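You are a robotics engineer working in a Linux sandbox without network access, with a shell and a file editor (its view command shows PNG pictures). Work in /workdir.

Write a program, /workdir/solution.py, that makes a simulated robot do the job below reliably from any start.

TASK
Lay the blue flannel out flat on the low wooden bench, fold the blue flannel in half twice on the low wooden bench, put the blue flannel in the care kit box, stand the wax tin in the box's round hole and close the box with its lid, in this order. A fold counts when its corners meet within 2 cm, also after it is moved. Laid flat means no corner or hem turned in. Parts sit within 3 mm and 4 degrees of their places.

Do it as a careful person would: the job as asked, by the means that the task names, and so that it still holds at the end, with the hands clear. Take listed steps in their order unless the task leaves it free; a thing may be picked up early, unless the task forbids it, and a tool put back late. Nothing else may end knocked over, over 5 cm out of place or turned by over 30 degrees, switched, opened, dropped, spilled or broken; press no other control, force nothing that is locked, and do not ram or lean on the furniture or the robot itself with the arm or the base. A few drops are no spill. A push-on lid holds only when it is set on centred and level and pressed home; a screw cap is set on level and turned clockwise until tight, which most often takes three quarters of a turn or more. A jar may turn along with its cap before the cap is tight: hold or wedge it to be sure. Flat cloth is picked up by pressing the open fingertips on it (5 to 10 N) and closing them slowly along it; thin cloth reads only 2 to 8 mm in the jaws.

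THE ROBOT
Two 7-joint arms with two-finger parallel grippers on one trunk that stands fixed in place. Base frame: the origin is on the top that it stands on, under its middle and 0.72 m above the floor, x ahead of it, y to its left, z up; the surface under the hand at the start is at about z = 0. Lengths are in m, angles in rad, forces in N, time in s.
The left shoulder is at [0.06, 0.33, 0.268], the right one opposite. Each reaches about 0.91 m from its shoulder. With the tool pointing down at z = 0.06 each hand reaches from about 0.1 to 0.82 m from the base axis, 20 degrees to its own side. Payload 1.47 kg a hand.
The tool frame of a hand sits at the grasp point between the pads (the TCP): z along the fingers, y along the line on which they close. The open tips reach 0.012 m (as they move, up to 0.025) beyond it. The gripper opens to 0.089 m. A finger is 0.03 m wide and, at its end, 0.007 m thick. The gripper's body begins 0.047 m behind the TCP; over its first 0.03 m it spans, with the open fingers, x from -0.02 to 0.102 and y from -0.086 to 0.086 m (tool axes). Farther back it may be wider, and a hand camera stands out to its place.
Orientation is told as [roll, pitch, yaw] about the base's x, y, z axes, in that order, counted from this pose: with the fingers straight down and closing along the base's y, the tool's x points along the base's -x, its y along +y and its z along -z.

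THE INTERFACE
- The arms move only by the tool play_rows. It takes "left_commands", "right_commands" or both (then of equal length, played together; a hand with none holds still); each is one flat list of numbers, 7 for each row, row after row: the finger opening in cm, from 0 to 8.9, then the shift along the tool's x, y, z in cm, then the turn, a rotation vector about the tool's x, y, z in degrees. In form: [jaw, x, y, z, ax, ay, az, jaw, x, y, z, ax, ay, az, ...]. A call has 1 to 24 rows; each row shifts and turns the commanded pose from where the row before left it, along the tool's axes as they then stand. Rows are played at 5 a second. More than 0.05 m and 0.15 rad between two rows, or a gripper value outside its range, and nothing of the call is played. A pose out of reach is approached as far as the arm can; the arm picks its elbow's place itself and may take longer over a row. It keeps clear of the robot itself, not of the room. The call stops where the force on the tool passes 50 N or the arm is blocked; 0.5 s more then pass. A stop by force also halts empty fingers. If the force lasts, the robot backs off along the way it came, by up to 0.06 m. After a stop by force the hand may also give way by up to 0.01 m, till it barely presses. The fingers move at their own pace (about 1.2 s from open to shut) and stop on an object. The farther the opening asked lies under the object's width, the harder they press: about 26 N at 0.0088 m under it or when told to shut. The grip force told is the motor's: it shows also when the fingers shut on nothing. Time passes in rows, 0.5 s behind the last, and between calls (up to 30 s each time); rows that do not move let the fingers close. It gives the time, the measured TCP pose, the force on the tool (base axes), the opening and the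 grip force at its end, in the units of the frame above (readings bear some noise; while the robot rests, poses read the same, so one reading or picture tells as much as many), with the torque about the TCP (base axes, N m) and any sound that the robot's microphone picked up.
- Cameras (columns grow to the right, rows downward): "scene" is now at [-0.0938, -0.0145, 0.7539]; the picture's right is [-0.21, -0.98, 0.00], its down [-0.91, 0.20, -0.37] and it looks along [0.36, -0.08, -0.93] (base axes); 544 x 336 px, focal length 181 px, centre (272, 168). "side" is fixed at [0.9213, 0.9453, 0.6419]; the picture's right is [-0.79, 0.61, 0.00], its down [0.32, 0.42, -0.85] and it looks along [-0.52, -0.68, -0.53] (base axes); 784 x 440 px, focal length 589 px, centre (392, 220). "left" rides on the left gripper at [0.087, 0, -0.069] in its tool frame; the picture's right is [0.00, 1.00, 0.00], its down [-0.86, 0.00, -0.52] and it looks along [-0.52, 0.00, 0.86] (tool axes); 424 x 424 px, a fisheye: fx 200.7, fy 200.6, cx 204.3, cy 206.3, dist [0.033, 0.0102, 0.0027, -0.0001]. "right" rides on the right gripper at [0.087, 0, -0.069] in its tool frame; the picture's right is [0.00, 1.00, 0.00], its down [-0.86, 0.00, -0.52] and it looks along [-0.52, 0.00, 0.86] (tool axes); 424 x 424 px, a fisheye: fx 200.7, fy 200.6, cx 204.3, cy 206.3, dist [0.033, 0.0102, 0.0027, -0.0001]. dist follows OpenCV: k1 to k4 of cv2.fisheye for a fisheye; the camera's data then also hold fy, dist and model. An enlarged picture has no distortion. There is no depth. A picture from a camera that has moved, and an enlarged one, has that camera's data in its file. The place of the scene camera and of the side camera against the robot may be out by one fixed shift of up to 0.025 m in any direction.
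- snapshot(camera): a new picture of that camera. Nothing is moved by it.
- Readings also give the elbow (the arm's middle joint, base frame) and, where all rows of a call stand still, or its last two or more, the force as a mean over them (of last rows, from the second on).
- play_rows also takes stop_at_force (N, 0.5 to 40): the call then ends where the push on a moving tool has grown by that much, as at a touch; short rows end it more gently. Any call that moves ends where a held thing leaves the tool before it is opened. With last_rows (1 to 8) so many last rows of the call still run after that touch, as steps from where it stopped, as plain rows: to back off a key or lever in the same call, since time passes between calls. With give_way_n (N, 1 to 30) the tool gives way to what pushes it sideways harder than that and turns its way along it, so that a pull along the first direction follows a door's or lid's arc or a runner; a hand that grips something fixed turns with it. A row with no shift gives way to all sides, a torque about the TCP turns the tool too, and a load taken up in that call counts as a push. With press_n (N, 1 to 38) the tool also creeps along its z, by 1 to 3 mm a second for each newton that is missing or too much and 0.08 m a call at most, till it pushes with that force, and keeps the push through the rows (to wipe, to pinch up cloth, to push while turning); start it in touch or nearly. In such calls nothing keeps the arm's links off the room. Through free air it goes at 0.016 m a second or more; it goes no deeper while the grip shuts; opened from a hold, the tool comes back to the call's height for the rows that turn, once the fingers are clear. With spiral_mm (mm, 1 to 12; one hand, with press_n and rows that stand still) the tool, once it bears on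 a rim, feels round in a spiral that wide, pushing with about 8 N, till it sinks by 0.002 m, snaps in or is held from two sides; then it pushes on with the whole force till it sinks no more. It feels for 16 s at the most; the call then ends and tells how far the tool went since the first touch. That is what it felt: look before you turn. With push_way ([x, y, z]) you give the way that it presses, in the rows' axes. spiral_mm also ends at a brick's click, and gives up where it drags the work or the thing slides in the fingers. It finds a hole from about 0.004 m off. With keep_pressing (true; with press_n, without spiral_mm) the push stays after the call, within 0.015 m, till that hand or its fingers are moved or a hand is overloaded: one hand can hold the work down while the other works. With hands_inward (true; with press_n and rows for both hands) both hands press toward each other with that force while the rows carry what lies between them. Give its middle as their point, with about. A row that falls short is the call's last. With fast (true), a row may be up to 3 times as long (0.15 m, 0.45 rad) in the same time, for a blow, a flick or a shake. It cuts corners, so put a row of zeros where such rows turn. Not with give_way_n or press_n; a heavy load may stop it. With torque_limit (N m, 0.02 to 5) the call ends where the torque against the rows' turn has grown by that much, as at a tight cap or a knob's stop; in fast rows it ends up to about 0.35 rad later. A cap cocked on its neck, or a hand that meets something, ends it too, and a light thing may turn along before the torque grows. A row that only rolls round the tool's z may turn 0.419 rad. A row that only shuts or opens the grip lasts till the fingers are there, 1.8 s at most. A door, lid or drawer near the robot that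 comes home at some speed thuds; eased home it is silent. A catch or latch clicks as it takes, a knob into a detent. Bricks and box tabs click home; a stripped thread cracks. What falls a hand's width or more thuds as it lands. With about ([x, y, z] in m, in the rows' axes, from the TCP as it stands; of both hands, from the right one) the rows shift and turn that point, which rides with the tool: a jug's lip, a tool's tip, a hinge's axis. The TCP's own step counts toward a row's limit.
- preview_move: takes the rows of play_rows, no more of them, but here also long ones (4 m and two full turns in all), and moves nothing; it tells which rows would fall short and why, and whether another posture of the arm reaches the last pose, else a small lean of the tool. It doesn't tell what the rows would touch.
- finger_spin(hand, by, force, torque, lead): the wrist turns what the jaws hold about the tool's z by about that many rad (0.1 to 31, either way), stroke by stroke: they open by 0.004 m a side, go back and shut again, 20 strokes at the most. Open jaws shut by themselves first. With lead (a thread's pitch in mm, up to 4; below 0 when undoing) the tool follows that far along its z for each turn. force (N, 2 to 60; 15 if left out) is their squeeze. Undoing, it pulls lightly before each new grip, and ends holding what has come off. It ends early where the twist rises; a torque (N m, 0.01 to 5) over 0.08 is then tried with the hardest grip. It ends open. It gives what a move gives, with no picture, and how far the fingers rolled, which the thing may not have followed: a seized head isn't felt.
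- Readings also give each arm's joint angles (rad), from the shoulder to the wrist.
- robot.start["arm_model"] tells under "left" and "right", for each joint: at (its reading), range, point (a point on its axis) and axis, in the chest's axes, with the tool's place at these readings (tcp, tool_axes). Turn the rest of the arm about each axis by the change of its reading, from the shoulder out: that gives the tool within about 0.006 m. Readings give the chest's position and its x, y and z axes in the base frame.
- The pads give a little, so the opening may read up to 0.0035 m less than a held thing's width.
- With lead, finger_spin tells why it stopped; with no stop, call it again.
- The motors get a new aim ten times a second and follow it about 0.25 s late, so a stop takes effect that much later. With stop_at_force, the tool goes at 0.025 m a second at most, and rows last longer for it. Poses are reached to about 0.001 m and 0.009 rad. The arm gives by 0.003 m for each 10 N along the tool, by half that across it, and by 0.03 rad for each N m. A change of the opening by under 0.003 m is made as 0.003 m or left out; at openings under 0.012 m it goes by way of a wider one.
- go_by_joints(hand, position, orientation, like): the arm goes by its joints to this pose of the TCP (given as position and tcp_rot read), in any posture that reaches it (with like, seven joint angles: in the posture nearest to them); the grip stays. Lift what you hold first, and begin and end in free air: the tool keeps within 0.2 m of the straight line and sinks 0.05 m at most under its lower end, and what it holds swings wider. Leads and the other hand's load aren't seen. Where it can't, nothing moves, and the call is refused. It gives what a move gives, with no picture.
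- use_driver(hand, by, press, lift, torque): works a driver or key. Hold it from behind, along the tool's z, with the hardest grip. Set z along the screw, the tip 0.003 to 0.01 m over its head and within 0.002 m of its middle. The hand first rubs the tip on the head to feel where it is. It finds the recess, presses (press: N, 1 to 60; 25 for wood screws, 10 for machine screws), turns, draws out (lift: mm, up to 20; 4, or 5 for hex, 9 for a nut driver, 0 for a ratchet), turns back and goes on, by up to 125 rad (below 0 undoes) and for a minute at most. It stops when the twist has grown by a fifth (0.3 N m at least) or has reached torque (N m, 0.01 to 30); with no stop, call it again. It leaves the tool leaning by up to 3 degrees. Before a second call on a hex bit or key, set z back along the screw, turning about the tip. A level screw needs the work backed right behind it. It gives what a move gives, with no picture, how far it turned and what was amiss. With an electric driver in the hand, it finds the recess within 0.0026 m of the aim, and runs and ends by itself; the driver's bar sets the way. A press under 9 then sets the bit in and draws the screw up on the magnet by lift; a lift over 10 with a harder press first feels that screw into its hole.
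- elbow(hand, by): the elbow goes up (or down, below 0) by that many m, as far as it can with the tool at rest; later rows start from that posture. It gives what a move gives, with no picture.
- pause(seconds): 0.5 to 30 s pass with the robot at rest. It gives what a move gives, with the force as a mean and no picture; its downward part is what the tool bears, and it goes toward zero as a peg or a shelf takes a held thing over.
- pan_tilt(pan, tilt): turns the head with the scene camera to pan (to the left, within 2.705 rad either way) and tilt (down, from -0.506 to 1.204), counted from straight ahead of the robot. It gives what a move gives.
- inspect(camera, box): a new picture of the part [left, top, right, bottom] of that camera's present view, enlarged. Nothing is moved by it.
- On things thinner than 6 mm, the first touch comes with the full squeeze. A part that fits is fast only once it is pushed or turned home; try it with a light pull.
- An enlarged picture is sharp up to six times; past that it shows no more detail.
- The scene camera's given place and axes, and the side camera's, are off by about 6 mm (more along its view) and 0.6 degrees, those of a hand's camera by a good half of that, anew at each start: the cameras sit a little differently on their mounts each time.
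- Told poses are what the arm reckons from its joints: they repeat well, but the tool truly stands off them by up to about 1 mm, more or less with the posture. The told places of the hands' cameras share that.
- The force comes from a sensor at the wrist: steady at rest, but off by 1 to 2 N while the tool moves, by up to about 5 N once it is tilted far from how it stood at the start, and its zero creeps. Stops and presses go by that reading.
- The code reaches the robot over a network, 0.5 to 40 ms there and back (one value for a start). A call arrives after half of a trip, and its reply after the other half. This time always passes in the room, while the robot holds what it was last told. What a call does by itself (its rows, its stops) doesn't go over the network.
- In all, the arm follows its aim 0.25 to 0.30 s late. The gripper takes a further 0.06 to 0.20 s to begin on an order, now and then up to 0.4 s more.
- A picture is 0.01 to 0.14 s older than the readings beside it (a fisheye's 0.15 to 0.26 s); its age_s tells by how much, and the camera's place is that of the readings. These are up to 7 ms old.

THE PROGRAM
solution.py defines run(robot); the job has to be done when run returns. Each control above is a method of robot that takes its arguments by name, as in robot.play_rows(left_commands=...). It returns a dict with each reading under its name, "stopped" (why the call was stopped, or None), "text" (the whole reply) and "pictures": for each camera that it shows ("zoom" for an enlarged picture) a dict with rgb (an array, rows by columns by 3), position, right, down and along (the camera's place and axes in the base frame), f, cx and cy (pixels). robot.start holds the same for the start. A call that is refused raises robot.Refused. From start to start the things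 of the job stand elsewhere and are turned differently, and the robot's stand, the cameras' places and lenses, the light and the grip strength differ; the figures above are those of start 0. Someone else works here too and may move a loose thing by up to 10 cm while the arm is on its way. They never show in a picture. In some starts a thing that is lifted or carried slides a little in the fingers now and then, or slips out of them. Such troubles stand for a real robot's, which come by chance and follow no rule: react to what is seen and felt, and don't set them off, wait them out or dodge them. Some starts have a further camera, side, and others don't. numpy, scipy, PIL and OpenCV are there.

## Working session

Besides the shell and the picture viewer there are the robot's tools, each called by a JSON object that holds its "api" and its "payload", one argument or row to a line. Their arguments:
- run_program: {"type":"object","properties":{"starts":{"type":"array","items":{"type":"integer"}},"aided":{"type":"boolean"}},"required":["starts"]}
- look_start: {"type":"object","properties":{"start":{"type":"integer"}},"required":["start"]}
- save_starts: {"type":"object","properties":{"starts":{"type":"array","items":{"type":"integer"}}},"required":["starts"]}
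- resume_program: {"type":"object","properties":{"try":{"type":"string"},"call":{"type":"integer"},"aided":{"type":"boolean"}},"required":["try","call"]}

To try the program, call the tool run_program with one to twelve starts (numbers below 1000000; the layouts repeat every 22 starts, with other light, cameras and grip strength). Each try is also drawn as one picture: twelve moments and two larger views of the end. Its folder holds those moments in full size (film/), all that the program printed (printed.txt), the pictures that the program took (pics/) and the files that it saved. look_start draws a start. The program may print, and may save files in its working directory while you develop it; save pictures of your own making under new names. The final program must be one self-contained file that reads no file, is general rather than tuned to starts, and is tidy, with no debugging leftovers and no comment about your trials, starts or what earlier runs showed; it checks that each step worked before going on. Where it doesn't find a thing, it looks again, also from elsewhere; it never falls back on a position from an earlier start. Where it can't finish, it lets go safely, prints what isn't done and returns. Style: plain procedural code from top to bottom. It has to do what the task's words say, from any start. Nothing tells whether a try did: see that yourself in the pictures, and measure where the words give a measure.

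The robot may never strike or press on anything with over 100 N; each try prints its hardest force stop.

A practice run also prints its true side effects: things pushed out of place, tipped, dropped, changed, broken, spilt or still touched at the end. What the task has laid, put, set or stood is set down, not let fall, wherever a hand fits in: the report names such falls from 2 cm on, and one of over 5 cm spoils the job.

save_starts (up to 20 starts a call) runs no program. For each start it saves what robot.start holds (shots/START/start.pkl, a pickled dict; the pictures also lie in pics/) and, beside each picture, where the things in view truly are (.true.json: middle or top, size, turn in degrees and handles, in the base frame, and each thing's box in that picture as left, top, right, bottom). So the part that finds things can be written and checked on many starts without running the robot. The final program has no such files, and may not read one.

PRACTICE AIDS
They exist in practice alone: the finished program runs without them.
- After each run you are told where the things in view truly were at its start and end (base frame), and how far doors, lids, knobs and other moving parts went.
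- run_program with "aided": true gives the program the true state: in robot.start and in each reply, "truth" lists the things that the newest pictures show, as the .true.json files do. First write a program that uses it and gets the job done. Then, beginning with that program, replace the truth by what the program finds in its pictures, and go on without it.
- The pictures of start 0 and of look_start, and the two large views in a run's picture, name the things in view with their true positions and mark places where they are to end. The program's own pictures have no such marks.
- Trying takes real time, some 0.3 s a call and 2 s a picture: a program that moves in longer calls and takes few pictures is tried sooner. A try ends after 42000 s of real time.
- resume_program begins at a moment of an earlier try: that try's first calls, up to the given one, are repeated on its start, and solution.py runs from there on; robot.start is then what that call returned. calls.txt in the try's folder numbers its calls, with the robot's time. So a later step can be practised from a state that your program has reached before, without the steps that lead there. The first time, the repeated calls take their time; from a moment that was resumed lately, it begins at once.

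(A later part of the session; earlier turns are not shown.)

```bash
cd /workdir; sed -n 330,661p src/clothact.py
```

```text
                         for behind, z in ((0.36, 0.34), (0, 0.01)))
            paths[hand] = [changed(grip, z=0.1), grip, grip, leaned(hand, changed(grip, z=0.16, jaw=0)), top, down]
        paths = all(finger_room(path[1]) > 0.002 and reach_room(hand, path[1][:2], 0.04) > 0 for hand, path in paths.items()) and best_turns(paths)
        if paths:
            STAT.append("askew%.1f/%.1f" % askew)
            return {"paths": paths, "centre": centre, "along": along, "back": back, "line": line, "halves": np.arange(half - 0.002, 0.137, 0.006),
                    "creases": [spun(way, turn) for way in AT.get("creases", []) if way @ out > -0.7], "descent": ((0.24, 0.27), (0.01, 0.04), (-0.008, 0.025), (0, 0.007))}
    return None


def peel(view):
    """Lifts the flannel by two places of its top layer, so that its folds fall open, and lays it out. It is taken at the
    side opposite its last crease, else at its longest. Tells whether the hands had room to."""
    sides = np.roll(frame_of(view), -1, 0) - frame_of(view)
    outs = np.array([-left_of(unit(side)) for side in sides])
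    for k in np.argsort(outs @ (AT["creases"][-1] + AT["creases"][0] / 2) if AT.get("creases") else -np.linalg.norm(sides, axis=1)):
        plan = peel_plan(view, outs[k])
        if plan:
            STAT.append("peel%.0f/%.0f" % (np.degrees(angle_of(outs[k])), 2000 * plan["halves"][0] + 4))
            travel({hand: path[0] for hand, path in plan["paths"].items()})
            for hand, path in plan["paths"].items():
                skim(hand, path[1])
            lay_out(plan)
            return True
    return False


def drag_out(view):
    """Lifts the flannel with the left hand, wherever there is room to take it, and lays it down in a line."""
    depth = cv2.distanceTransform(view["mask"], cv2.DIST_L2, 3)
    spots = view["points"][depth > min(28, 0.7 * depth.max())][::7, :2]
    gaps = np.array([point_gaps(spots, thing) for thing in things()])
    gaps[0] = np.abs(gaps[0] + WALL / 2)
    room = np.minimum(gaps.min(0) - 0.035, 0.75 - np.linalg.norm(spots - SHOULDER["left"], axis=1))
    free_corner = view["centre"] - 0.04 * sum(AT.pop("creases", []))
    spot = spots[(np.linalg.norm(spots - view["centre"], axis=1) + 5 * (spots - view["centre"]) @ (free_corner - view["centre"]) + 10 * np.minimum(room, 0)).argmax()]
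    grip = best_turn("left", leaned("left", pose(spot, 0.01, angle_of(np.subtract(*frame_of(view)[:2])), 0.035)))
    travel({"left": changed(grip, z=0.1)})
    skim("left", grip)
    must(move({"left": leaned("left", changed(grip, z=0.2, jaw=0))}, step=0.03))
    anchor = hanging_anchor("left")
    end = drag_end("left", anchor, anchor)
    yaw = within_turn("left", end, grip[3])
    must(move({"left": leaned("left", pose((anchor + end) / 2, 0.41, yaw, 0))}, rest=4))
    trail("left", pose(end, 0.008, yaw, 0))
    let_go(["left"])


def stroke(paths, press):
    """Glides shut fingertips over the flannel, which lays over what stands up, then presses and draws them on. Tells
    whether they had room to."""
    paths = all(paths.values()) and (best_turns(paths) if len(paths) > 1 else {hand: best_turn(hand, path) for hand, path in paths.items()})
    if not paths:
        return False
    travel({hand: leaned(hand, changed(path[0], z=0.08)) for hand, path in paths.items()})
    come_down({hand: path[0] for hand, path in paths.items()})
    must(move({hand: path[1] for hand, path in paths.items()}, step=0.008))
    rows = max(7, int(np.linalg.norm([path[2] - path[1] for path in paths.values()], axis=1).max() / 0.007))
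    play({hand: [path[1]] * 3 + list(np.linspace(path[1], path[2], rows)) for hand, path in paths.items()}, press_n=press)
    must(move({hand: [changed(measured(hand), z=0.04), leaned(hand, changed(measured(hand), z=0.1, jaw=0.04))] for hand in paths}))
    return True


def free_stretch(hand, start, way, length, lead=0, height=0.007):
    """Where a stroke comes down to a height, lead millimetres along its way, and the ends of as much of it as there is
    room for; or None."""
    stops = [leaned(hand, pose(start + 0.001 * k * way, 0.005, angle_of(way) + np.pi / 2, 0)) for k in range(min(lead, 0), round(1000 * length) + 1)]
    stops = stops[:np.cumprod([finger_room(p) > 0.002 and reach_room(hand, p[:2], 0.06) > 0 for p in stops]).sum()]
    return stops and [changed(stops[:max(lead, 0) + 1][-1], z=height), stops[:max(-lead, 0) + 1][-1], stops[-1]]


def smooth(view, done):
    """Strokes the two corners of a hem outward; done holds the ways that the stroked hems faced. First comes the hem that
    the hands held, which stands up in a ridge and is pushed over inward before it is drawn out, then the shortest hem,
    then the opposite one."""
    corners, kind = corners_of(view), len(done) % 3
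    lengths, outward = side_lengths(corners), np.array([-left_of(unit(side)) for side in np.roll(corners, -1, 0) - corners])
    for k in np.argsort(lengths if kind == 1 else outward @ (done[-1] if kind else -AT.get("hem", outward[0]))):
        ends, paths = max(corners[[[k, (k + 1) % 4], [(k + 1) % 4, k]]], key=lambda ends: pair_room(*ends)), {}
        for hand, (end, far) in zip(HANDS, (ends, ends[::-1])):
            diagonal, apart = unit(end - corners.mean(0)), unit(end - far)
            if kind:
                paths[hand] = free_stretch(hand, end - 0.012 * diagonal, unit(diagonal + 0.75 * apart), 0.028 + 0.6 * (SIDE - lengths[k]), -30)
            else:
                paths[hand] = free_stretch(hand, end - 0.016 * apart - 0.001 * (V["lead"] + 3) * outward[k], unit(outward[k] + 0.2 * apart),
                                           0.001 * V["lead"] + 0.012 + SIDE - min(lengths[k - 1], lengths[k - 3]), V["lead"], 0.017)
        if stroke(paths, 4):
            STAT.append("hem%d %.0f " % (kind, 1000 * lengths[k]) + "/".join("%s%s:%.0f" % (h[0], corner_name(e), 1000 * np.linalg.norm(paths[h][2][:2] - paths[h][1][:2])) for h, e in zip(HANDS, ends)))
            return done.append(outward[k])
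    raise Trouble("no hem can be stroked")


def skew(view):
    """By how much the diagonal from the first corner is longer than the other."""
    corners = corners_of(view)
    return np.linalg.norm(corners[0] - corners[2]) - np.linalg.norm(corners[1] - corners[3])


def diagonal_turn(view):
    """The direction of the diagonal from the first corner as a doubled angle, so that the other diagonal has the opposite one."""
    corners = corners_of(view)
    return heading(2 * angle_of(corners[0] - corners[2]))


def square_up(view, excess):
    """Stretches the diagonal that is too short: cloth gives on the bias, and the corners of a skewed square don't meet in a fold."""
    corners, k, pull = corners_of(view), int(excess > 0), abs(excess) / 3.1 + 0.0035
    for inset in (0.045, 0.065, 0.085):
        for ends in sorted(corners[[[k, k + 2], [k + 2, k]]], key=lambda ends: -pair_room(*ends)):
            ways = [unit(end - corners.mean(0)) for end in ends]
            if stroke({hand: free_stretch(hand, end - inset * way, way, pull) for hand, end, way in zip(HANDS, ends, ways)}, 5):
                STAT.append("diag %s%s in%.0f pull%.1f" % (corner_name(ends[0]), corner_name(ends[1]), 1000 * inset, 1000 * pull))
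                return
    raise Trouble("the flannel can't be pulled square")


# ---------------------------------------------------------------- folding the flannel

def tipped(p, way, angle):
    """The pose with the wrist tipped along way about the fingertips."""
    return pose_of(p[:3], Rot.from_rotvec(np.r_[left_of(way) * angle, 0]).as_matrix() @ tool_axes(p), p[3], p[6])


def leave_crease(hands, way, ahead, rise, opening):
    """Opens the fingers backward and draws the hands away forward, so that the crease lies down."""
    paths = {}
    for hand in hands:
        p = changed(measured(hand), jaw=0.016)
        closing = tool_axes(p)[:, 1]
        p[:3] -= 0.004 * closing * np.sign(closing[:2] @ way)
        away = changed(p, xy=p[:2] + ahead * way, z=p[2] + rise, jaw=opening)
        paths[hand] = [p, away, leaned(hand, changed(away, z=0.1, toward=(0, 0)))]
    must(move({hand: path[0] for hand, path in paths.items()}, rest=2))
    must(move({hand: path[1:] for hand, path in paths.items()}, step=[0.008, 0.03]))


def fold(grips, take, thick, tip, bias, outlook, creases):
    """Takes the flannel on the line of the fold, lifts it till both halves hang, and lays them down together with the
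    hands tipped forward. The lower half goes round the outside of the bend and needs more length, so the grips lie a bias
    toward the upper. creases: the ways that the creases face which the flannel has already."""
    opening = (grips["left"][6] + grips["right"][6]) / 2
    hang = (SIDE - opening) / 2
    landing = ((hang + 0.08, hang + 0.029, 0), (hang - 0.01, hang - 0.015, 0.3 * tip), (0.025, 0.019 + thick, tip), (0, 0.008 + thick, tip))
    middle, way, turn = landing_place(grips, landing, outlook)
    grips = {hand: changed(grip, xy=grip[:2] - bias * spun(way, -turn)) for hand, grip in grips.items()}
    pivot, crease, paths = (grips["left"][:2] + grips["right"][:2]) / 2, middle + crease_ahead(grips) * way, {}
    share = next((share for share in (1, 0.8, 0.6, 0.4, 0.2) if all(
        within_reach(hand, tipped(carried(grip, pivot, crease + 0.035 * way, turn), way, share * landing[-1][2])) for hand, grip in grips.items())), 0)
    STAT.append("way%.0f turn%.0f tip%.2f" % (np.degrees(angle_of(way)), np.degrees(turn), share * landing[-1][2]))
    for hand, grip in grips.items():
        down = [tipped(changed(carried(grip, pivot, crease - behind * way, turn), z=z, jaw=0), way, share * tip) for behind, z, tip in landing]
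        top = changed(grip, z=down[0][2], jaw=0)
        path = np.array([top, carried(top, pivot, (pivot + crease - landing[0][0] * way) / 2, turn / 2)] + down)
        paths[hand] = np.vstack([grip, path])
    paths = best_turns(paths)
    if paths is None:
        raise Trouble("the hands have no room to fold")
    log("fold paths", paths, way_gap(paths["left"], paths["right"]))
    travel({hand: changed(path[0], z=0.1) for hand, path in paths.items()})
    take({hand: path[0] for hand, path in paths.items()})
    for hand, path in paths.items():
        inward = unit(pivot - path[0, :2])
        path[:, :2] += spun(inward * ((measured(hand) - path[0])[:2] @ inward + V["slack"]), path[:, 3] - path[0, 3])
    spy("fold pinched", np.r_[pivot, 0.02], 0.17)
    AT["flannel"], AT["creases"] = middle, [spun(known, turn) for known in creases] + [way]
    must(move({hand: path[1:4] for hand, path in paths.items()}, step=0.025, rest=2))
    note_bite(paths)
    spy("fold top", np.mean([path[3][:3] for path in paths.values()], 0) - [0, 0, 0.08], 0.2)
    must(move({hand: path[4:] for hand, path in paths.items()}, step=0.02))
    spy("fold landed", np.r_[middle, 0.01], 0.18)
    leave_crease(HANDS, way, opening / 2 + 0.013, 0.006, 0.036)


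def take_single(grips):
    gather(grips)
    note_gather(grips)
    if not all(0.0015 < width(hand) < 0.006 and measured(hand)[2] < 0.0032 for hand in HANDS):
        let_go(HANDS, grips["left"][6], 7)
        raise Trouble("the fingers got a poor bite")


def take_double(grips, hem_hand):
    """Gathers both layers; a bite that is too thin holds only one, and one that is too thick is wedged and won't hold."""
    for least in (0.0032, 0.0026):
        STAT.append("\n   g%.0f" % (1000 * grips[hem_hand][6]))
        gather(grips, 14)
        note_gather(grips, hem_hand)
        if least < width(hem_hand) < 0.009 and 0.0018 < width(other(hem_hand)) < 0.009:
            return
        grips = {hand: changed(grip, jaw=grip[6] + 0.006 * (width(hand) < least) - 0.01 * (width(hand) > 0.009)) for hand, grip in grips.items()}
        let_go(HANDS, 0.045, 7)
    raise Trouble("the fingers got a poor bite")


def fold_first(view):
    """What a side lacks in length is curled up at the hem that the hands held, so its true middle lies toward that hem."""
    corners = corners_of(view)
    sides = (np.roll(corners, -1, 0) - corners) / side_lengths(corners)[:, None]
    curled = np.clip(SIDE + 0.0015 - side_lengths(corners), 0, 0.01) * (sides @ AT.get("hem", np.zeros(2)))
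    mids = (corners + np.roll(corners, -1, 0) + curled[:, None] * sides) / 2
    k = max(range(4), key=lambda k: pair_room(mids[k], mids[k - 2]))
    along, grips = unit(mids[k] - mids[k - 2]), {}
    for hand, mid, sign in zip(HANDS, (mids[k], mids[k - 2]), (1, -1)):
        choices = [pose(mid - sign * inset * along, 0.007, angle_of(along), 0.045) for inset in (0.012, 0.02, 0.028, 0.036)]
        grips[hand] = max(choices, key=lambda grip: min(finger_room(grip), 0.006))
    fold(grips, take_single, 0.0015, 0.35, V["bias1"],
         lambda middle, way, turn: before_second(middle, way) - 0.06 * (spun(way, -turn) @ AT.get("hem", np.zeros(2)) > 0.5), [])


def edge_toward(view, out, shift=0):
    """The middle of the side of the folded flannel that faces about this way, on its very edge, and the side's normal."""
    corners = corners_of(view)
    sides = np.roll(corners, -1, 0) - corners
    k = cross(out, sides / side_lengths(corners)[:, None]).argmax()
    mid, out = corners[k] + sides[k] / 2 + shift, -left_of(unit(sides[k]))
    d = view["outline"] - mid
    near = (np.abs(cross(out, d)) < 0.02) & (np.abs(d @ out) < 0.04)
    return mid + out * np.median(d[near] @ out), out


def fold_second(view):
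    crease, hem = (edge_toward(view, sign * AT["creases"][0])[0] for sign in (1, -1))
    middle, across = (crease + hem) / 2, unit(hem - crease)
    hem_hand = "left" if second_room(middle, across) > second_room(middle, -across) else "right"
    STAT.append("hem %s" % hem_hand[0])
    grips = {hem_hand: pose(hem - 0.01 * across, 0.008, angle_of(-across), V["g"]),
             other(hem_hand): pose(crease + 0.017 * across, 0.012, angle_of(across), 0.045, -0.25 * across)}
    fold(grips, lambda grips: take_double(grips, hem_hand), 0.0034, V["tip"], V["bias2"], lambda middle, way, turn: before_box(middle, way), AT["creases"][:1])


def dress(view):
    """Strokes the top corner of the folded flannel outward, which lays it down if it stands up."""
    corners, boxed = corners_of(view), lies_in_box(view)
    corner = corners[(corners @ sum(AT["creases"])).argmin()]
    out = unit(corner - corners.mean(0))
    path = [leaned("left", pose(corner + ahead * out, FLOOR * boxed + z, angle_of(out) + np.pi / 2, 0))
            for ahead, z in ((-0.05, 0.012), (-0.03, 0.0075), (-0.015, 0.006), (-0.006, 0.0055), (0.002, 0.0055))]
    path = [p for p in path if (inside(felt_outline(), rectangle(p, p[3], (0.03, 0.016))) if boxed else finger_room(p)) > 0.001]
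    if len(path) > 1:
        path = best_turn("left", path)
        travel({"left": changed(path[0], z=0.08)})
        come_down({"left": path[0]})
        STAT.append("dress%d %s" % (len(path), "stop" if move({"left": path[1:]}, step=0.005, rest=2, stop_at_force=4) else ""))
        show("dressed", "left"); STAT.append("F%.1f" % ROBOT["left_wrist_force"][2])
        must(move({"left": [changed(measured("left"), z=0.04), leaned("left", changed(measured("left"), z=0.1, jaw=0.04))]}))


def into_box(view):
    """Takes the folded flannel by its last crease and draws it low over the box's near wall onto the felt."""
    crease, out = edge_toward(view, AT["creases"][1])
    aside = -np.sign(left_of(out) @ AT["creases"][0]) * 0.015
    point, (felt, forward) = crease + aside * left_of(out), way_into_box()
    grip = pose(point - 0.011 * out, 0.01, angle_of(out) + np.pi / 2, 0.042, 0.07 * out)
    held = changed(grip, xy=point - (0.02 + V["draw"]) * out, z=0.04, jaw=0, toward=(0, 0))
    yaw = grip[3] + wrap(angle_of(forward) - angle_of(out))
    over = [leaned("left", pose(felt + aside * left_of(forward) + ahead * forward, z, yaw, 0))
            for ahead, z in ((-0.17, 0.035), (-0.135, 0.07), (-0.07, 0.07), (0.01, 0.05), (0.055, 0.016))]
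    path = best_turn("left", [grip, held] + over)
    travel({"left": changed(path[0], z=0.1)})
    scoop("left", path[0], -out)
    must(move({"left": path[1]}, step=0.015, rest=2))
    note_bite(["left"])
    spy("scoop lifted", np.r_[point - 0.04 * out, 0.02], 0.12)
    if not holds("left"):
        raise Trouble("the fingers caught nothing")
    AT["flannel"], AT["creases"] = felt, [spun(way, yaw - grip[3]) for way in AT["creases"]]
    must(move({"left": path[2:]}, step=0.02))
    note_bite(["left"])
    spy("box landed", np.r_[felt, 0.03], 0.16)
    leave_crease(["left"], forward, 0.02, 0.025, 0.026)


def felt_outline():
    return rectangle(way_into_box()[0], AT["box"][2], (0.2, 0.2))


def lies_in_box(view):
    return inside(felt_outline(), view["outline"]) > -0.003


def pack_flannel():
    """Looks at the flannel and does the next thing that it needs, till it lies in the box, folded twice."""
    folds, expected, failures, spreads, misses, teased, stroked, pulls, grain, upset, dressed = -1, -1, 0, 0, 0, 0, [], 0, np.zeros(2), False, False
    while ROBOT["clock"] < V["limit"] + 30 * expected:
        try:
            if upset:
                free_hands()
                find_things(sweep(0))
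            view, upset = see_flannel((0.39, 0.39, 0.33, 0.26)[expected + 1]), False
            shown = folds_shown(view, len(stroked) > 2)
            cloth_stat(shown, view)
            if expected == 2 and len(AT.get("creases", [])) == 2: stack_stat()
            if shown is None or shown > expected or (shown == 0 and not stroked) or (shown == folds and failures > 3):
                shown = -1
            if view["area"] > 0.7 * SIDE**2:
                AT["creases"] = []
            failures *= shown == folds
            folds, expected = shown, shown + 1
            grain = grain * bool(stroked) + skew(view) * diagonal_turn(view) * (pulls == 0)
            excess = skew(view) + 0.003 * np.sign(grain @ diagonal_turn(view))
            if folds == 0 and abs(excess) > 0.003 + 0.001 * pulls and pulls < 3:
                pulls, expected = pulls + 1, 0
                square_up(view, excess)
            elif folds == 0:
                fold_first(view)
            elif folds == 1:
                stroked, pulls, dressed = [], 0, False
                fold_second(view)
            elif folds == 2:
                expected, dressed = 2, not dressed
                if dressed:
                    dress(view)
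                    continue
                locate("box")
                if lies_in_box(view):
                    return
                into_box(view)
            elif view["area"] > (0.95 if stroked else 0.8) * SIDE**2 and squarely(view) and len(stroked) < 4 and failures < 2:
                smooth(view, stroked)
            elif AT.get("creases") or failures > 1 or misses + teased > 4 or spreads > 3 or point_gaps(view["outline"], footprint("box")).min() < -0.02:
                spreads, misses, teased, stroked, pulls, failures = 0, 0, 0, [], 0, 0
                if not peel(view):
                    STAT.append("drag out")
                    drag_out(view)
            else:
                spreads, stroked, pulls = spreads + 1, [], 0
                outcome, failures = spread(view, misses, teased), 0
                spreads, misses, teased = (spreads, 0, 0) if outcome == "spread" else (spreads - 1, misses + (outcome == "missed"), teased + 1)
        except Trouble as trouble:
            note_trouble(trouble)
            failures, upset = failures + 1, True
    raise Trouble("the flannel would not lie as it should")
```

```bash
cd /workdir; cat src/plan.py src/find.py
```

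```text
# ---------------------------------------------------------------- where to work

def rectangle(centre, yaw, size):
    """Corners, counter-clockwise."""
    a, b = heading(yaw) * size[0] / 2, left_of(heading(yaw)) * size[1] / 2
    return np.asarray(centre)[..., None, :2] + np.stack([a + b, b - a, -a - b, a - b], -2)


def outside(shape, other):
    """How far the points of other lie beyond the best-parting edge of a convex, counter-clockwise shape."""
    edges = np.roll(shape, -1, -2) - shape
    edges = edges / np.linalg.norm(edges, axis=-1, keepdims=True)
    return cross(other[..., None, :, :] - shape[..., :, None, :], edges[..., :, None, :]).min(-1).max(-1)


def inside(shape, other):
    """How far all points of other lie within a convex, counter-clockwise shape."""
    edges = np.roll(shape, -1, 0) - shape
    return (cross(edges[:, None], other[..., None, :, :] - shape[:, None]) / np.linalg.norm(edges, axis=1)[:, None]).min((-2, -1))


def shapes_gap(a, b):
    return np.maximum(outside(a, b), outside(b, a))


def footprint(name):
    return rectangle(AT[name], AT[name][2], BOX)


def things():
    """The outlines of all that stands on the bench but the flannel."""
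    return [footprint("box"), footprint("lid"), rectangle(AT["tin"], 0, (2 * TIN_RADIUS,) * 2), rectangle((0, 0), 0, (0.18, 0.12)),
            *(rectangle(SHOULDER[hand], 0, (0.13, 0.13)) for hand in HANDS)]


def clearance(shapes):
    """How far convex shapes stay from the things on the bench, and inside the part of it that those things mark out."""
    bench = cv2.convexHull(np.vstack(things()).astype(np.float32))[:, 0].astype(float)
    return np.min([0.02 + inside(bench, shapes)] + [shapes_gap(shapes, thing) for thing in things()], 0)


def finger_room(p):
    """The gap between the fingers of a hand that stands on the bench and the things on it."""
    return min(shapes_gap(rectangle(p, p[3], (0.03, p[6] + 0.02)), thing) for thing in things())


def point_gaps(points, shape):
    """How far each point lies outside a convex, counter-clockwise shape."""
    return outside(shape, points[..., None, :])


def places(yaws):
    """A grid of places in front of the robot, each with all these directions."""
    x, y, yaw = (g.ravel() for g in np.meshgrid(np.arange(0.24, 0.56, 0.01), np.arange(-0.3, 0.31, 0.01), yaws))
    return np.stack([x, y], 1), heading(yaw)


def work_place(trailing):
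    """Where to lay the flannel: its middle and the direction from the right hand to the left. trailing is +1 where the
    flannel is to lie to the left of that direction, else -1."""
    centre, along = places(np.radians(np.arange(0, 181, 7.5)))
    across = along * SIDE / 2
    ahead = left_of(across)
    front, rear = (1.3, 1.0) if trailing > 0 else (1.0, 1.3)
    room = clearance(centre[:, None] + np.stack([across + front * ahead, front * ahead - across, -across - rear * ahead, across - rear * ahead], 1))
    back = trailing * ahead
    arms = np.min([pair_room(centre + 0.9 * across + k * back, centre - 0.9 * across + k * back) for k in (1.5, -0.9)], 0)
    for hand, sign in zip(HANDS, (1, -1)):
        arms = np.minimum(arms, 0.665 - np.linalg.norm(centre + 0.9 * sign * across + 1.5 * back - SHOULDER[hand], axis=1))
    best = (np.minimum(room, arms + 0.015) + 0.1 * np.minimum(arms, 0.05) + 0.1 * np.minimum(room, 0.05)).argmax()
    log("work place", centre[best], along[best], "room", room[best], "arms", arms[best])
    return centre[best], along[best]


def drag_end(hand, anchor, start):
    """Where a hand can drag the flannel to, away from the anchor, so that it trails over free bench within the other hand's reach."""
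    way = heading(np.radians(np.arange(0, 360, 5)))
    end, tail, side = anchor + 0.37 * way, anchor + 0.1 * way, 0.07 * left_of(way)
    room = clearance(np.stack([end + side, tail + side, tail - side, end - side], 1))
    arms = pair_room(end, tail) if hand == "left" else pair_room(tail, end)
    best = (np.minimum(np.minimum(room, arms), 0.03) - 0.05 * np.linalg.norm(end - start, axis=1)).argmax()
    log("drag end", hand, anchor, end[best], room[best], arms[best])
    return end[best]


def spun(vectors, turn):
    vectors = np.asarray(vectors)
    return vectors[..., :1] * heading(turn) + vectors[..., 1:] * left_of(heading(turn))


def arm_room(paths, period):
    """The room for both arms and wrists along paths, given by stop and by choice. The hands may be turned by whole periods."""
    rooms = [pair_room(*(paths[hand][..., :2] + 0.3 * toward_of(paths[hand]) for hand in HANDS)).min(0)]
    for hand, path in paths.items():
        turns = wrist_turn(hand, path)
        rooms.append(0.12 * (2.85 - np.ptp(turns, axis=0) / 2 - np.abs(wrap((turns.max(0) + turns.min(0)) / 2, period))))
    return np.min(rooms, 0)


def side_by_side(ends, across):
    """The grips for the second fold, at the two long edges of the doubled flannel. The hands turn their cameras away from
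    each other and lean outward, so that the pads' outer corners bear on the edges."""
    return {hand: pose(ends[hand] - 0.017 * sign * across, 0.012, angle_of(-sign * across), 0.045, 0.25 * sign * across) for hand, sign in zip(HANDS, (1, -1))}


def second_room(middle, across):
    """The room for the grips of the second fold; across leads from the right hand to the left."""
    grips = side_by_side({"left": middle + SIDE / 4 * across, "right": middle - SIDE / 4 * across}, across)
    return arm_room({hand: grip[None] for hand, grip in grips.items()}, 2 * np.pi)


def before_second(middle, way):
    """How well a first fold that lies here suits the second."""
    return np.minimum(np.maximum(second_room(middle, way), second_room(middle, -way)), 0.025)


def way_into_box():
    """The middle of the felt, and the way to it over the box's near wall."""
    forward = heading(AT["box"][2])
    return AT["box"][:2] - 0.035 * left_of(forward), forward * np.sign(forward @ AT["box"][:2])


def before_box(middle, way):
    """How well a second fold that lies here suits being drawn into the box by its crease."""
    felt, forward = way_into_box()
    return 0.15 * np.minimum(((felt - 0.17 * forward - middle) * way).sum(-1), 0.08) + 0.015 * way @ forward


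def crease_ahead(grips):
    """How far ahead of the middle of a fold the fingertips lay it down: the gathered ridge lies down beyond them."""
    return SIDE / 4 + 0.0145 - (grips["left"][6] + grips["right"][6]) / 4


def landing_place(grips, landing, outlook):
    """Where to lay a fold down: its middle, the way from there to its crease, and how far the hands turn meanwhile."""
    pivot, across = (grips["left"][:2] + grips["right"][:2]) / 2, grips["left"][:2] - grips["right"][:2]
    turns = angle_of(across) + np.radians(np.arange(-67.5, 68, 7.5))
    middle, way = places(np.r_[turns - np.pi / 2, turns + np.pi / 2])
    turn, length = wrap(angle_of(left_of(way)) - angle_of(across), np.pi), np.linalg.norm(across) + 0.03
    paths = {hand: np.array([np.broadcast_to(grip, (len(turn), 7))] + [
        pose(middle + (crease_ahead(grips) - behind) * way + spun(grip[:2] - pivot, turn), z, grip[3] + turn, 0, spun(toward_of(grip), turn) + tip * way)
        for behind, z, tip in (landing[0], (-0.03, 0.01, landing[-1][2]))]) for hand, grip in grips.items()}
    rooms = np.array([clearance(rectangle(middle - 0.01 * way, angle_of(way), (0.2, length))),
                      shapes_gap(rectangle(middle + 0.1 * way, angle_of(way), (0.14, length)), footprint("box")),
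                      arm_room(paths, 2 * np.pi if length < 0.2 else np.pi)])
    best = (2 * np.minimum(rooms.min(0), 0.02) + 0.1 * np.minimum(rooms, 0.06).sum(0) + outlook(middle, way, turn) - 0.003 * np.abs(turn)).argmax()
    log("landing", middle[best], "way %.0f turn %.0f" % (np.degrees(angle_of(way[best])), np.degrees(turn[best])), rooms[:, best], outlook(middle[best], way[best], turn[best]).round(3))
    return middle[best], way[best], turn[best]

# ---------------------------------------------------------------- looking for things

SWEEPS = ([(0.69, 0.27), (0.47, 0.05), (0.25, -0.17)], [(0.3, 0.45), (0.55, -0.05), (0.22, 0.02)])
MIDDLE = np.array([0.45, 0.05])


def sweep(k):
    """Pictures of the whole bench, from high up."""
    TAG[0] = "sweep"
    return [look_down(xy, 0.42, -2.4, ahead=0.04) for xy in SWEEPS[k % 2]]


def guess(name, pics, centre, half):
    """A thing's place in these pictures, or None. The lid may lie on the bench, on the box or against it."""
    rough, fit, heights = {"box": (rough_box, fit_box, [RIM]), "lid": (rough_lid, fit_lid, [LID_TOP, LID_SEATED, 0.03]),
                           "tin": (rough_tin, fit_rings, [TIN_TOP, TIN_TOP + 0.01])}[name]
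    best, most = None, -1.0
    for z in heights:
        place = rough(pics, centre, half, z)
        if place is not None:
            place, share = fit(pics, place)
            best, most = (place, share) if share > most else (best, most)
        if most > 0.7:
            break
    return best, most


def search(name, pics=None):
    """The rough place of a thing, wherever on the bench it is."""
    for k in range(4):
        pics = pics or sweep(k)
        if name == "flannel":
            views = [view for view in (cloth_view(pic, pic["position"], 0.45) for pic in pics) if view]
            place = max(views, key=lambda view: view["area"] * (1 + view["whole"]))["centre"] if views else None
        else:
            place = guess(name, pics, MIDDLE, 0.55)[0]
        if place is not None:
            return place
        pics = None
    raise Trouble("the %s is nowhere to be seen" % name)


def locate(name, yaw=None):
    """Measures the box, the lid or the tin from above; returns that picture."""
    for k in range(5):
        TAG[0] = name
        pic = look_down(AT[name], 0.22 if name == "tin" else 0.33, yaw, aside=(0, 0, 0.03, -0.03, 0)[k])
        place, share = guess(name, [pic], AT[name], 0.3)
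        if place is None or (k == 2 and share < 0.4):
            AT[name] = search(name)
            continue
        if name == "tin":
            check(name, place, share)
            TAG[0] = "tin zoom"
            place, share = fit_rings([enlarged(pic, np.c_[rectangle(place, 0, (0.11, 0.11)), np.full(4, place[3])])], place)
        moved, AT[name] = np.linalg.norm(place[:2] - AT[name][:2]), place
        check(name, place, share)
        if moved < 0.03 and share > (0.5 if k < 3 else 0.25):
            return pic
    raise Trouble("could not measure the " + name)


def margin_round(outline, margin):
    out = outline - outline.mean(0)
    return np.c_[outline + margin * out / np.linalg.norm(out, axis=1)[:, None], np.zeros(len(out))]


def see_flannel(height):
    """A view of the whole flannel from above, from an enlarged picture if that shows it whole."""
    for _ in range(5):
        TAG[0] = "flannel"
        z = 0.012 if "box" in AT and point_gaps(AT["flannel"], footprint("box")) < 0 else 0.002
        view = cloth_view(look_down(AT["flannel"], height), AT["flannel"], z=z)
        if view is None:
            AT["flannel"] = search("flannel")
            continue
        AT["flannel"] = (view["outline"].min(0) + view["outline"].max(0)) / 2
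        if view["whole"]:
            TAG[0] = "zoom"
            close = cloth_view(enlarged(view["pic"], margin_round(view["outline"], 0.02)), AT["flannel"], z=z)
            return close if close and close["whole"] else view
        height = min(height + 0.06, 0.45)
    raise Trouble("could not see the whole flannel")


def circle(hand, outline, enlarge=True):
    """Plain and enlarged pictures of what lies within an outline, from up to four sides."""
    centre, radius = cv2.minEnclosingCircle(outline.astype(np.float32))
    centre, height = np.array(centre), np.clip(2 * radius + 0.05, 0.28, 0.4)
    turns = angle_of(centre - SHOULDER[hand]) - 1.0 - 0.95 * np.arange(4)
    plain, close = [], []
    for yaw, ahead, aside, higher in zip(turns, (0.07, 0.04, 0.03, 0.08), (0.06, -0.06, 0.06, -0.06), (0.04, 0, 0, 0.04)):
        p = look_pose(hand, centre, height + higher, yaw, ahead, aside)
        if holds(other(hand)) and route_gap([(hand, p)]) < 0.015:
            continue
        TAG[0] = "survey"
        plain.append(look_from(hand, p))
        TAG[0] = "close"
        if enlarge:
            close.append(enlarged(plain[-1], margin_round(outline, 0.02)))
    if not MOUNT[hand].any():
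        calibrate(hand, ROBOT["bench pictures"] + plain, centre)
        ROBOT["bench pictures"] += plain
    return plain, close


def corners_around(hand, outline):
    """The likely corners of the flannel within an outline, and the flannel's own outline."""
    plain, close = ([view for view in (cloth_view(pic, outline.mean(0), 0.32) for pic in pics) if view] for pics in circle(hand, outline))
    if not plain:
        raise Trouble("the flannel is not where it was")
    corners = likely_corners(close)
    note_corners(corners)
    return corners, max(plain, key=lambda view: view["area"] * (1 + view["whole"]))["outline"]


def find_things(pics):
    for name in ("box", "lid", "tin"):
        AT[name] = search(name, pics)
        check(name, AT[name], 1)


def survey():
    """Finds all four things, and how the left camera sits on its hand."""
    pics = sweep(0)
    learn_bench(pics)
    ROBOT["bench pictures"] = list(pics)
    AT["flannel"] = search("flannel", pics)
    for k in range(3):
        circle("left", rectangle(AT["flannel"] + 0.1 * np.sign(k) * heading(2.5 * k), 0, (0.2, 0.2)), enlarge=False)
        if MOUNT["left"].any():
            return find_things(pics)
    raise Trouble("could not find how the camera sits on the hand")
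```

```bash
cd /workdir; cat src/clothvis.py src/rigidact.py
```

```text
# ---------------------------------------------------------------- seeing the flannel

def tints(image):
    """Logarithms of green to red and of blue to green: colour, whatever the brightness."""
    image = cv2.GaussianBlur(image, (0, 0), 0.8) + 3
    return np.log(image[..., 1] / image[..., 0]), np.log(image[..., 2] / image[..., 1])


def cloth_mask(image, valid, least_blue):
    """The flannel in a top view: the bluish patch that holds the most plain blue."""
    green, blue = tints(image)
    core = valid & (blue > 0.03) & (green + blue > 0.15) & (image[..., 2] > 25)
    loose = (valid & (blue > least_blue) & (green + blue > -0.12)).astype(np.uint8)
    count, labels = cv2.connectedComponents(cv2.morphologyEx(loose, cv2.MORPH_OPEN, np.ones((2, 2))) & loose, connectivity=4)
    votes = np.bincount(labels[core], minlength=count)
    votes[0] = 0
    if votes.max() < 300:
        return np.zeros_like(loose)
    mask = cv2.dilate((labels == votes.argmax()).astype(np.uint8), np.ones((3, 3))) & loose
    outlines = cv2.findContours(mask, cv2.RETR_EXTERNAL, cv2.CHAIN_APPROX_NONE)[0]
    return cv2.drawContours(np.zeros_like(mask), [max(outlines, key=cv2.contourArea)], -1, 1, cv2.FILLED)


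def outline_of(mask, points):
    """The outline of a mask in the base frame, counter-clockwise, a point every millimetre."""
    cells = max(cv2.findContours(mask, cv2.RETR_EXTERNAL, cv2.CHAIN_APPROX_NONE)[0], key=len)[:, 0]
    line = gaussian_filter1d(points[cells[:, 1], cells[:, 0], :2], 1.0, axis=0, mode="wrap")
    if cross(line, np.roll(line, -1, 0)).sum() < 0:
        line = line[::-1]
    line = np.vstack([line, line[:1]])
    run = np.r_[0, np.cumsum(np.linalg.norm(np.diff(line, axis=0), axis=1))]
    at = np.arange(0, run[-1], 0.001)
    return np.stack([np.interp(at, run, line[:, 0]), np.interp(at, run, line[:, 1])], 1)


def cross(a, b):
    return a[..., 0] * b[..., 1] - a[..., 1] * b[..., 0]


def unit(v):
    return np.asarray(v, float) / (np.linalg.norm(v) + 1e-12)


def fit_line(points):
    """Middle, direction (from the first point to the last) and scatter of a run of points."""
    middle = points.mean(0)
    _, spread, axes = np.linalg.svd(points - middle, full_matrices=False)
    return middle, axes[0] * np.sign(axes[0] @ (points[-1] - points[0])), spread[1] / np.sqrt(len(points))


def meet(p, d, q, e):
    return p + d * cross(q - p, e) / (cross(d, e) + 1e-12)


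def cloth_view(pic, centre, half=0.3, z=0.002):
    """What one picture shows of the flannel, or None."""
    image, valid, points = top_view(pic, centre, half, z)
    least_blue = -0.13
    if "box" in AT:
        least_blue = np.where(point_gaps(points[..., :2], footprint("box")) < 0.004, 0.06, least_blue)
    mask = cloth_mask(image, valid, least_blue)
    if mask.sum() < 3000:
        return None
    outline = outline_of(mask, points)
    cells = np.round((outline - points[0, 0, :2]) / 0.001).astype(int).clip(0, len(mask) - 1)
    rim = cv2.erode(valid.astype(np.uint8), np.ones((7, 7)), borderValue=0)[cells[:, 0], cells[:, 1]] == 0
    return {"pic": pic, "eye": frame(pic)[0], "mask": mask, "points": points, "outline": outline, "rim": rim,
            "whole": not rim.any(), "area": mask.sum() * 1e-6, "centre": points[mask > 0][:, :2].mean(0)}


def straight_run(line, k, way):
    """The outline as it leaves its point k one way: a place on it, its direction, and for how many millimetres it is straight."""
    middle, direction, _ = fit_line(line[(k + way * np.arange(3, 17)) % len(line)])
    for length in range(20, 64, 4):
        longer = fit_line(line[(k + way * np.arange(3, length + 1)) % len(line)])
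        if longer[2] > 0.0006 + 4e-6 * length:
            return middle, direction, length - 4
        if length <= 32:
            middle, direction, _ = longer
    return middle, direction, 60


def tips_of(view):
    """The pointed places of the outline, each with the two hems that leave it, counter-clockwise first."""
    line = view["outline"]
    back, ahead = line - np.roll(line, 9, 0), np.roll(line, -9, 0) - line
    turn = np.arctan2(cross(back, ahead), (back * ahead).sum(1))
    tips = []
    for k in np.flatnonzero((turn > 0.65) & (turn == maximum_filter1d(turn, 17, mode="wrap")) & ~view["rim"]):
        (p, d, run_d), (q, e, run_e) = straight_run(line, k, 1), straight_run(line, k, -1)
        point, angle = meet(p, d, q, e), np.degrees(np.arccos(np.clip(d @ e, -1, 1)))
        blunt = np.linalg.norm(point - line[k])
        doubt = max(angle - 95, 0) / 25 + 600 * min(blunt, 0.01) - min(run_d, run_e) / 60
        tips.append({"point": point if blunt < 0.008 else line[k], "hems": np.array([d, e]), "runs": (run_d, run_e), "doubt": doubt, "eye": view["eye"]})
    return tips


def crossing(eyes, points):
    """Where the rays from these eyes through these points of the bench meet, and by how much they miss each other."""
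    ways = np.c_[points, np.full(len(points), 0.002)] - eyes
    ways /= np.linalg.norm(ways, axis=1)[:, None]
    across = np.eye(3) - ways[:, :, None] * ways[:, None]
    point = np.linalg.solve(across.sum(0) + np.diag([0, 0, 1e-4]), np.einsum("kij,kj->i", across, eyes))
    return point, np.linalg.norm(np.einsum("kij,kj->ki", across, point - eyes), axis=1).max()


def likely_corners(views):
    """The tips that several views show, the least doubtful first: a true corner lies on the bench, square and with straight
    hems, and the end of a fold doesn't."""
    groups = []
    for tip in sorted((tip for view in views for tip in tips_of(view)), key=lambda tip: tip["doubt"]):
        for group in groups:
            if (np.linalg.norm(group[0]["point"] - tip["point"]) < 0.014 and unit(group[0]["hems"].sum(0)) @ unit(tip["hems"].sum(0)) > 0.7
                    and not any(np.allclose(known["eye"], tip["eye"]) for known in group)):
                group.append(tip)
                break
        else:
            groups.append([tip])
    corners = []
    for group in (group for group in groups if len(group) > 1):
        every = {key: np.array([tip[key] for tip in group]) for key in group[0]}
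        point, miss = crossing(every["eye"], every["point"])
        doubt = np.median(every["doubt"]) + 250 * np.clip(point[2], 0.002, 0.014) + 500 * miss + len(views) - len(group) - 1
        corners.append({"point": point[:2], "hems": np.array([unit(hem) for hem in np.median(every["hems"], 0)]),
                        "runs": np.median(every["runs"], 0), "doubt": doubt})
    return sorted(corners, key=lambda corner: corner["doubt"])


def neighbours(corners, outline):
    """Pairs of corners that one hem may join, the likeliest first; each corner's side tells which of its hems that is."""
    line = gaussian_filter1d(outline, 4.0, axis=0, mode="wrap")
    at = [np.linalg.norm(line - corner["point"], axis=1).argmin() for corner in corners]
    pairs = []
    for (a, start), (b, end) in permutations(zip(corners, at), 2):
        count, chord = (end - start) % len(line), b["point"] - a["point"]
        path = np.vstack([a["point"], np.roll(line, -start, 0)[:count + 1], b["point"]])
        length, apart = np.linalg.norm(np.diff(path, axis=0), axis=1).sum(), np.linalg.norm(chord)
        straight = ramp(apart, 0.22, 0.27) * ramp(np.abs(cross(unit(chord), path - a["point"])).max(), 0.035, 0.015)
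        passed = sum(max(3.5 - corner["doubt"], 0) for corner, k in zip(corners, at) if 15 < (k - start) % len(line) < count - 15)
        misfit = max(length - 0.305, 0) * 60 + max(0.22 - length, 0) * 30 + max(apart - 0.3, 0) * 200
        pairs.append((a["doubt"] + b["doubt"] + misfit + passed - 3 * straight, dict(a, side=0), dict(b, side=1)))
    return sorted(pairs, key=lambda pair: pair[0])


def frame_of(view):
    """The corners of the smallest rectangle round the outline, counter-clockwise."""
    rough = cv2.boxPoints(cv2.minAreaRect((view["outline"] * 1000).astype(np.float32))).astype(float) / 1000
    return rough if cross(rough[1] - rough[0], rough[2] - rough[1]) > 0 else rough[::-1]


def corners_of(view):
    """The four tips of a flannel that lies squarely, counter-clockwise."""
    line, rough, corners = view["outline"], frame_of(view), []
    for k in range(4):
        way = unit(unit(rough[k] - rough[k - 1]) + unit(rough[k] - rough[k - 3]))
        far = line @ way
        tip = line[far > far.max() - 0.002].mean(0)
        corners.append(tip + way * (far.max() + 0.0013 - tip @ way))
    return np.array(corners)


def bluntness(view):
    """How far the outline stays, at its worst corner, from where the two edges next to that corner would meet."""
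    line, rough, gaps = view["outline"], frame_of(view), []
    for k in range(4):
        ways = [unit(rough[k - 3] - rough[k]), unit(rough[k - 1] - rough[k])]
        edges = []
        for way, inward in (ways, ways[::-1]):
            along, inside = (line - rough[k]) @ way, (line - rough[k]) @ inward
            near = (along > 0.018) & (along < 0.07) & (inside < np.minimum(0.8 * along, 0.035))
            edges += fit_line(line[near])[:2] if near.sum() > 15 else (rough[k], way)
        gaps.append(np.linalg.norm(line - meet(*edges), axis=1).min())
    return max(gaps)


def side_lengths(corners):
    return np.linalg.norm(np.roll(corners, -1, 0) - corners, axis=1)


def squarely(view):
    """Whether the outline has four corners and not much besides."""
    return bluntness(view) < 0.012 and inside(corners_of(view), view["outline"]) > -0.032


def folds_shown(view, lenient=False):
    """How many neat folds the outline tells of: 0 where the flannel lies flat, None where it is neither flat nor neatly folded."""
    sides, share, gap = np.sort(side_lengths(corners_of(view))), view["area"] / SIDE**2, bluntness(view)
    short, long = np.sort(side_lengths(frame_of(view))[:2])
    log("shape", "share %.3f" % share, sides, "rect %.3f %.3f gap %.4f" % (short, long, gap))
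    if share > 0.965 and sides[0] > 0.286 - 0.004 * lenient and gap < 0.008 + 0.004 * lenient:
        return 0
    if 0.47 < share and short < 0.157 and 0.29 < sides[2] and long < 0.31 and gap < 0.01:
        return 1
    if 0.235 < share and long < 0.161 and gap < 0.016:
        return 2
    return None

# ---------------------------------------------------------------- handling the tin and the lid

def grasp(grip, least, most):
    """Comes down on a thing, shuts the left hand on it and checks its width."""
    must(move({"left": changed(grip, z=grip[2] + 0.03)}))
    must(move({"left": grip}, step=0.01, stop_at_force=8))
    must(move({"left": changed(grip, jaw=0)}, rest=2))
    note_bite(["left"])
    if not least < width("left") < most:
        raise Trouble("the fingers missed")


def carry(name, path, **options):
    """Moves what the left hand holds; should it slip out, it is looked for where the hand then was."""
    stopped = move({"left": path}, **options)
    AT[name][:3] = measured("left")[[0, 1, 3]]
    must(stopped)


def seat(goal):
    """Lowers what the left hand holds to the goal, feeling for the way in if it meets an edge. Returns how far it stays above."""
    must(move({"left": changed(goal, z=goal[2] + 0.014)}, step=0.02, rest=1))
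    move({"left": changed(goal, z=goal[2] - 0.004)}, step=0.002, stop_at_force=4)
    STAT.append("touch%.1f" % (1000 * (measured("left")[2] - goal[2])))
    if measured("left")[2] > goal[2] + 0.002:
        play({"left": [measured("left")] * 3}, press_n=8, spiral_mm=5)
        STAT.append("spiral%.1f" % (1000 * (measured("left")[2] - goal[2])))
    return measured("left")[2] - goal[2]


def release():
    p = changed(measured("left"), jaw=width("left") + 0.022)
    must(move({"left": p}, rest=2))
    must(move({"left": leaned("left", changed(p, z=max(p[2] + 0.05, 0.1), toward=(0, 0)))}, step=0.02))


def height_at(xy, about, yaw, press=0, rub=0.0):
    """Presses on a top with the shut fingertips and tells how high it is. One that is too high is rubbed round, so that it drops in."""
    p = leaned("left", pose(xy, about, yaw, 0))
    travel({"left": changed(p, z=about + 0.06)})
    must(move({"left": changed(p, z=about + 0.016)}, step=0.01, jaw_step=0.02, rest=1))
    move({"left": changed(p, z=about - 0.008)}, step=0.002, stop_at_force=3)
    top = measured("left")[2]
    STAT.append("top%.1f" % (1000 * top))
    if press and (top > about + 0.0015 or not rub):
        turns = np.arange(0, 7.1, np.pi / 4) if rub else np.zeros(4)
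        play({"left": [changed(p, xy=xy + by, z=top) for by in [0, 0, *(rub * heading(turns)), 0, 0]]}, press_n=press)
        top = min(top, measured("left")[2] + 0.0003 * press)
        STAT.append("pressed%.1f" % (1000 * top))
    must(move({"left": changed(p, z=about + 0.06, jaw=0.02)}, step=0.02))
    return top


def tin_turn(end_yaw):
    """The hand's yaw at the tin: with the camera away from the mast and the fingers clear of the box."""
    tin, box = AT["tin"][:2], footprint("box")
    if point_gaps(tin, box) < 0:
        return end_yaw
    wanted = end_yaw + wrap(angle_of(-tin) - end_yaw) * (point_gaps(tin, box) > 0.1)
    yaws = within_turn("left", tin, wanted + np.radians(np.arange(-90, 91, 10)))
    return yaws[(np.minimum(shapes_gap(rectangle(tin, yaws, (0.03, 0.125)), box), 0.012) - 0.001 * np.abs(yaws - wanted)).argmax()]


def place_tin():
    """Tells whether the tin stands in the hole; if not, carries it there, low over the bench."""
    end_yaw = best_turn("left", pose(AT["box"], 0.1, AT["box"][2] + np.pi / 2, 0), 2 * np.pi)[3]
    locate("box", end_yaw)
    hole, outward = placed(AT["box"], HOLE), left_of(heading(AT["box"][2]))
    end_yaw += wrap(angle_of(outward) - end_yaw)
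    locate("tin", tin_turn(end_yaw))
    tin, top, yaw = AT["tin"][:2].copy(), TIN_TOP, tin_turn(end_yaw)
    gap = point_gaps(tin, footprint("box"))
    boxed = gap < 0
    if boxed:
        top = height_at(tin, TIN_TOP + FLOOR, end_yaw, 4 * (np.linalg.norm(tin - hole[:2]) < 0.008), 0.005)
        STAT.append("tin off%.1f" % (1000 * np.linalg.norm(tin - hole[:2])))
        if top < TIN_TOP + FLOOR + 0.0015 and np.linalg.norm(tin - hole[:2]) < 0.012:
            return True
    grip = pose(tin, top - 0.014 - 0.005 * (not boxed), yaw, 0.078)
    must(move({"left": changed(grip, z=0.08)}))
    grasp(grip, 0.046, 0.056)
    ready = pose(hole[:2] + 0.087 * outward, 0.03, end_yaw, 0)
    if boxed:
        path = [changed(grip, z=0.07, jaw=0), changed(ready, z=0.07)]
    else:
        clear = tin + unit(tin - AT["box"][:2]) * 1.5 * max(0.07 - gap, 0)
        along = heading(AT["box"][2]) * np.clip((clear - ready[:2]) @ heading(AT["box"][2]), -0.19, 0.19)
        path = [changed(grip, z=0.03, jaw=0), changed(grip, xy=clear, z=0.03, jaw=0), changed(ready, xy=ready[:2] + along)]
    carry("tin", path + [ready], step=0.03, rest=1)
    TAG[0] = "tin held"
    pic, hand = picture("left"), measured("left")
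    held, plain = fit_rings([pic], np.r_[hand[:2], 0, hand[2] + top - grip[2]], lifts=np.arange(-0.008, 0.005, 0.002))
    hole, plainer = fit_rings([pic], np.r_[hole[:2], 0, INSERT], (HOLE_RADIUS,))
    foot = held[3] - TIN_TOP - hand[2]
    STAT.append("held x%.1f z%.1f s%.2f/%.2f" % ((held[:2] - hand[:2]) @ outward * 1000, foot * 1000, plain, plainer))
    if min(plain, plainer) < 0.5 or np.linalg.norm(held[:2] - hand[:2]) > 0.0055:
        raise Trouble("the tin has slid in the fingers")
    goal = leaned("left", pose(hole[:2] + hand[:2] - held[:2], FLOOR - foot, hand[3], 0))
    carry("tin", [changed(p, z=RIM + 0.005 - foot) for p in (ready, goal)], step=0.035)
    seat(goal)
    release()
    return False


def lid_turns():
    """The hand's yaws at the lid and at the box, with the lid's short side along the hand's x."""
    options = []
    for k, m in product(range(-4, 3), range(-4, 3)):
        path = [pose(AT["lid"], 0.1, AT["lid"][2] + k * np.pi, 0), pose(AT["box"], 0.1, AT["box"][2] + m * np.pi, 0)]
        options.append((10 * min(wrist_room("left", path), 0.9) - abs(path[1][3] - path[0][3]), path[0][3], path[1][3]))
    return max(options)[1:]


def see_lid():
    """Measures the lid from two places, with its height and its tilt. Returns the hand's yaw at the lid."""
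    pic = locate("lid", lid_turns()[0])
    TAG[0] = "lid close"
    yaw = lid_turns()[0]
    near = look_from("left", leaned("left", pose(AT["lid"], AT["lid"][3] + 0.11, yaw, OPEN)))
    lid, share = fit_lid([pic, near], AT["lid"], np.eye(6))
    check("lid", lid, share)
    if share < 0.5:
        raise Trouble("the lid is not where it was")
    AT["lid"] = lid
    return lid_turns()[0]


def place_lid():
    """Tells whether the lid sits on the box; if not, sets it on, or else down in front of the box for a new start."""
    if point_gaps(AT["lid"][:2], footprint("box")) > 0.05:
        locate("box", lid_turns()[1])
    yaw, lid = see_lid(), AT["lid"].copy()
    end_yaw, on_bench = lid_turns()[1], lid[3] < LID_TOP + 0.005
    STAT.append("lid z%.1f t%.1f" % (1000 * lid[3], np.degrees(np.hypot(*lid[4:]))))
    if abs(lid[3] - LID_SEATED) < 0.008 and np.hypot(*lid[4:]) < 0.05:
        spot = lid[:2] + 0.04 * unit(SHOULDER["left"] - lid[:2])
        if height_at(spot, LID_SEATED, angle_of(lid[:2] - spot) - np.pi / 2, 12) < LID_SEATED + 0.0018:
            return True
    grip = leaned("left", pose(placed(lid, [0, 0, 0.005]), max(lid[3], LID_TOP) + 0.005 if not on_bench else LID_TOP + 0.005, yaw, 0.06))
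    must(move({"left": changed(grip, z=grip[2] + 0.06)}))
    grasp(grip, 0.012, 0.028)
    toward = heading(AT["box"][2]) * np.sign(heading(AT["box"][2]) @ AT["box"][:2])
    ready = pose(AT["box"][:2] - 0.27 * toward, 0.035, end_yaw, 0)
    goal = leaned("left", pose(AT["box"], LID_SEATED + 0.005, end_yaw, 0))
    if on_bench:
        carry("lid", [changed(grip, z=0.035, jaw=0), ready], step=0.025, turn=0.08, rest=1)
        TAG[0] = "lid held"
        pic, hand = picture("left"), measured("left")
        held, share = fit_lid([pic], np.r_[hand[:2], hand[3], hand[2] - 0.005, 0, 0], np.vstack([np.r_[heading(hand[3]), 0, 0, 0, 0], np.eye(6)[2:5]]),
                              (0.007, 0.002))
        check("lid", held, share)
        off = held[:2] - hand[:2]
        STAT.append("held x%.1f z%.1f a%.1f s%.2f" % (off @ heading(hand[3]) * 1000, (held[3] - hand[2] + 0.005) * 1000, np.degrees(held[2] - hand[3]), share))
        if share < 0.75 or held[3] < hand[2] - 0.009 or np.linalg.norm(off) > 0.005:
            raise Trouble("the lid has slid in the fingers")
        goal = changed(goal, xy=goal[:2] - off, yaw=end_yaw - held[2] + hand[3])
        carry("lid", [changed(ready, z=0.09), changed(goal, z=0.09)], step=0.03)
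        if seat(goal) < 0.0035:
            AT["lid"] = np.r_[AT["box"][:3], LID_SEATED, 0, 0]
            release()
            return False
    carry("lid", [changed(measured("left"), z=0.095), changed(ready, z=0.095), ready], step=0.025)
    AT["lid"][3:] = LID_TOP, 0, 0
    free_hands()
    return False


def persist(step, what):
    """Repeats a step till it finds its work done."""
    for _ in range(V["tries"]):
        try:
            if step():
                return
        except Trouble as trouble:
            note_trouble(trouble)
            free_hands()
    raise Trouble(what)
```

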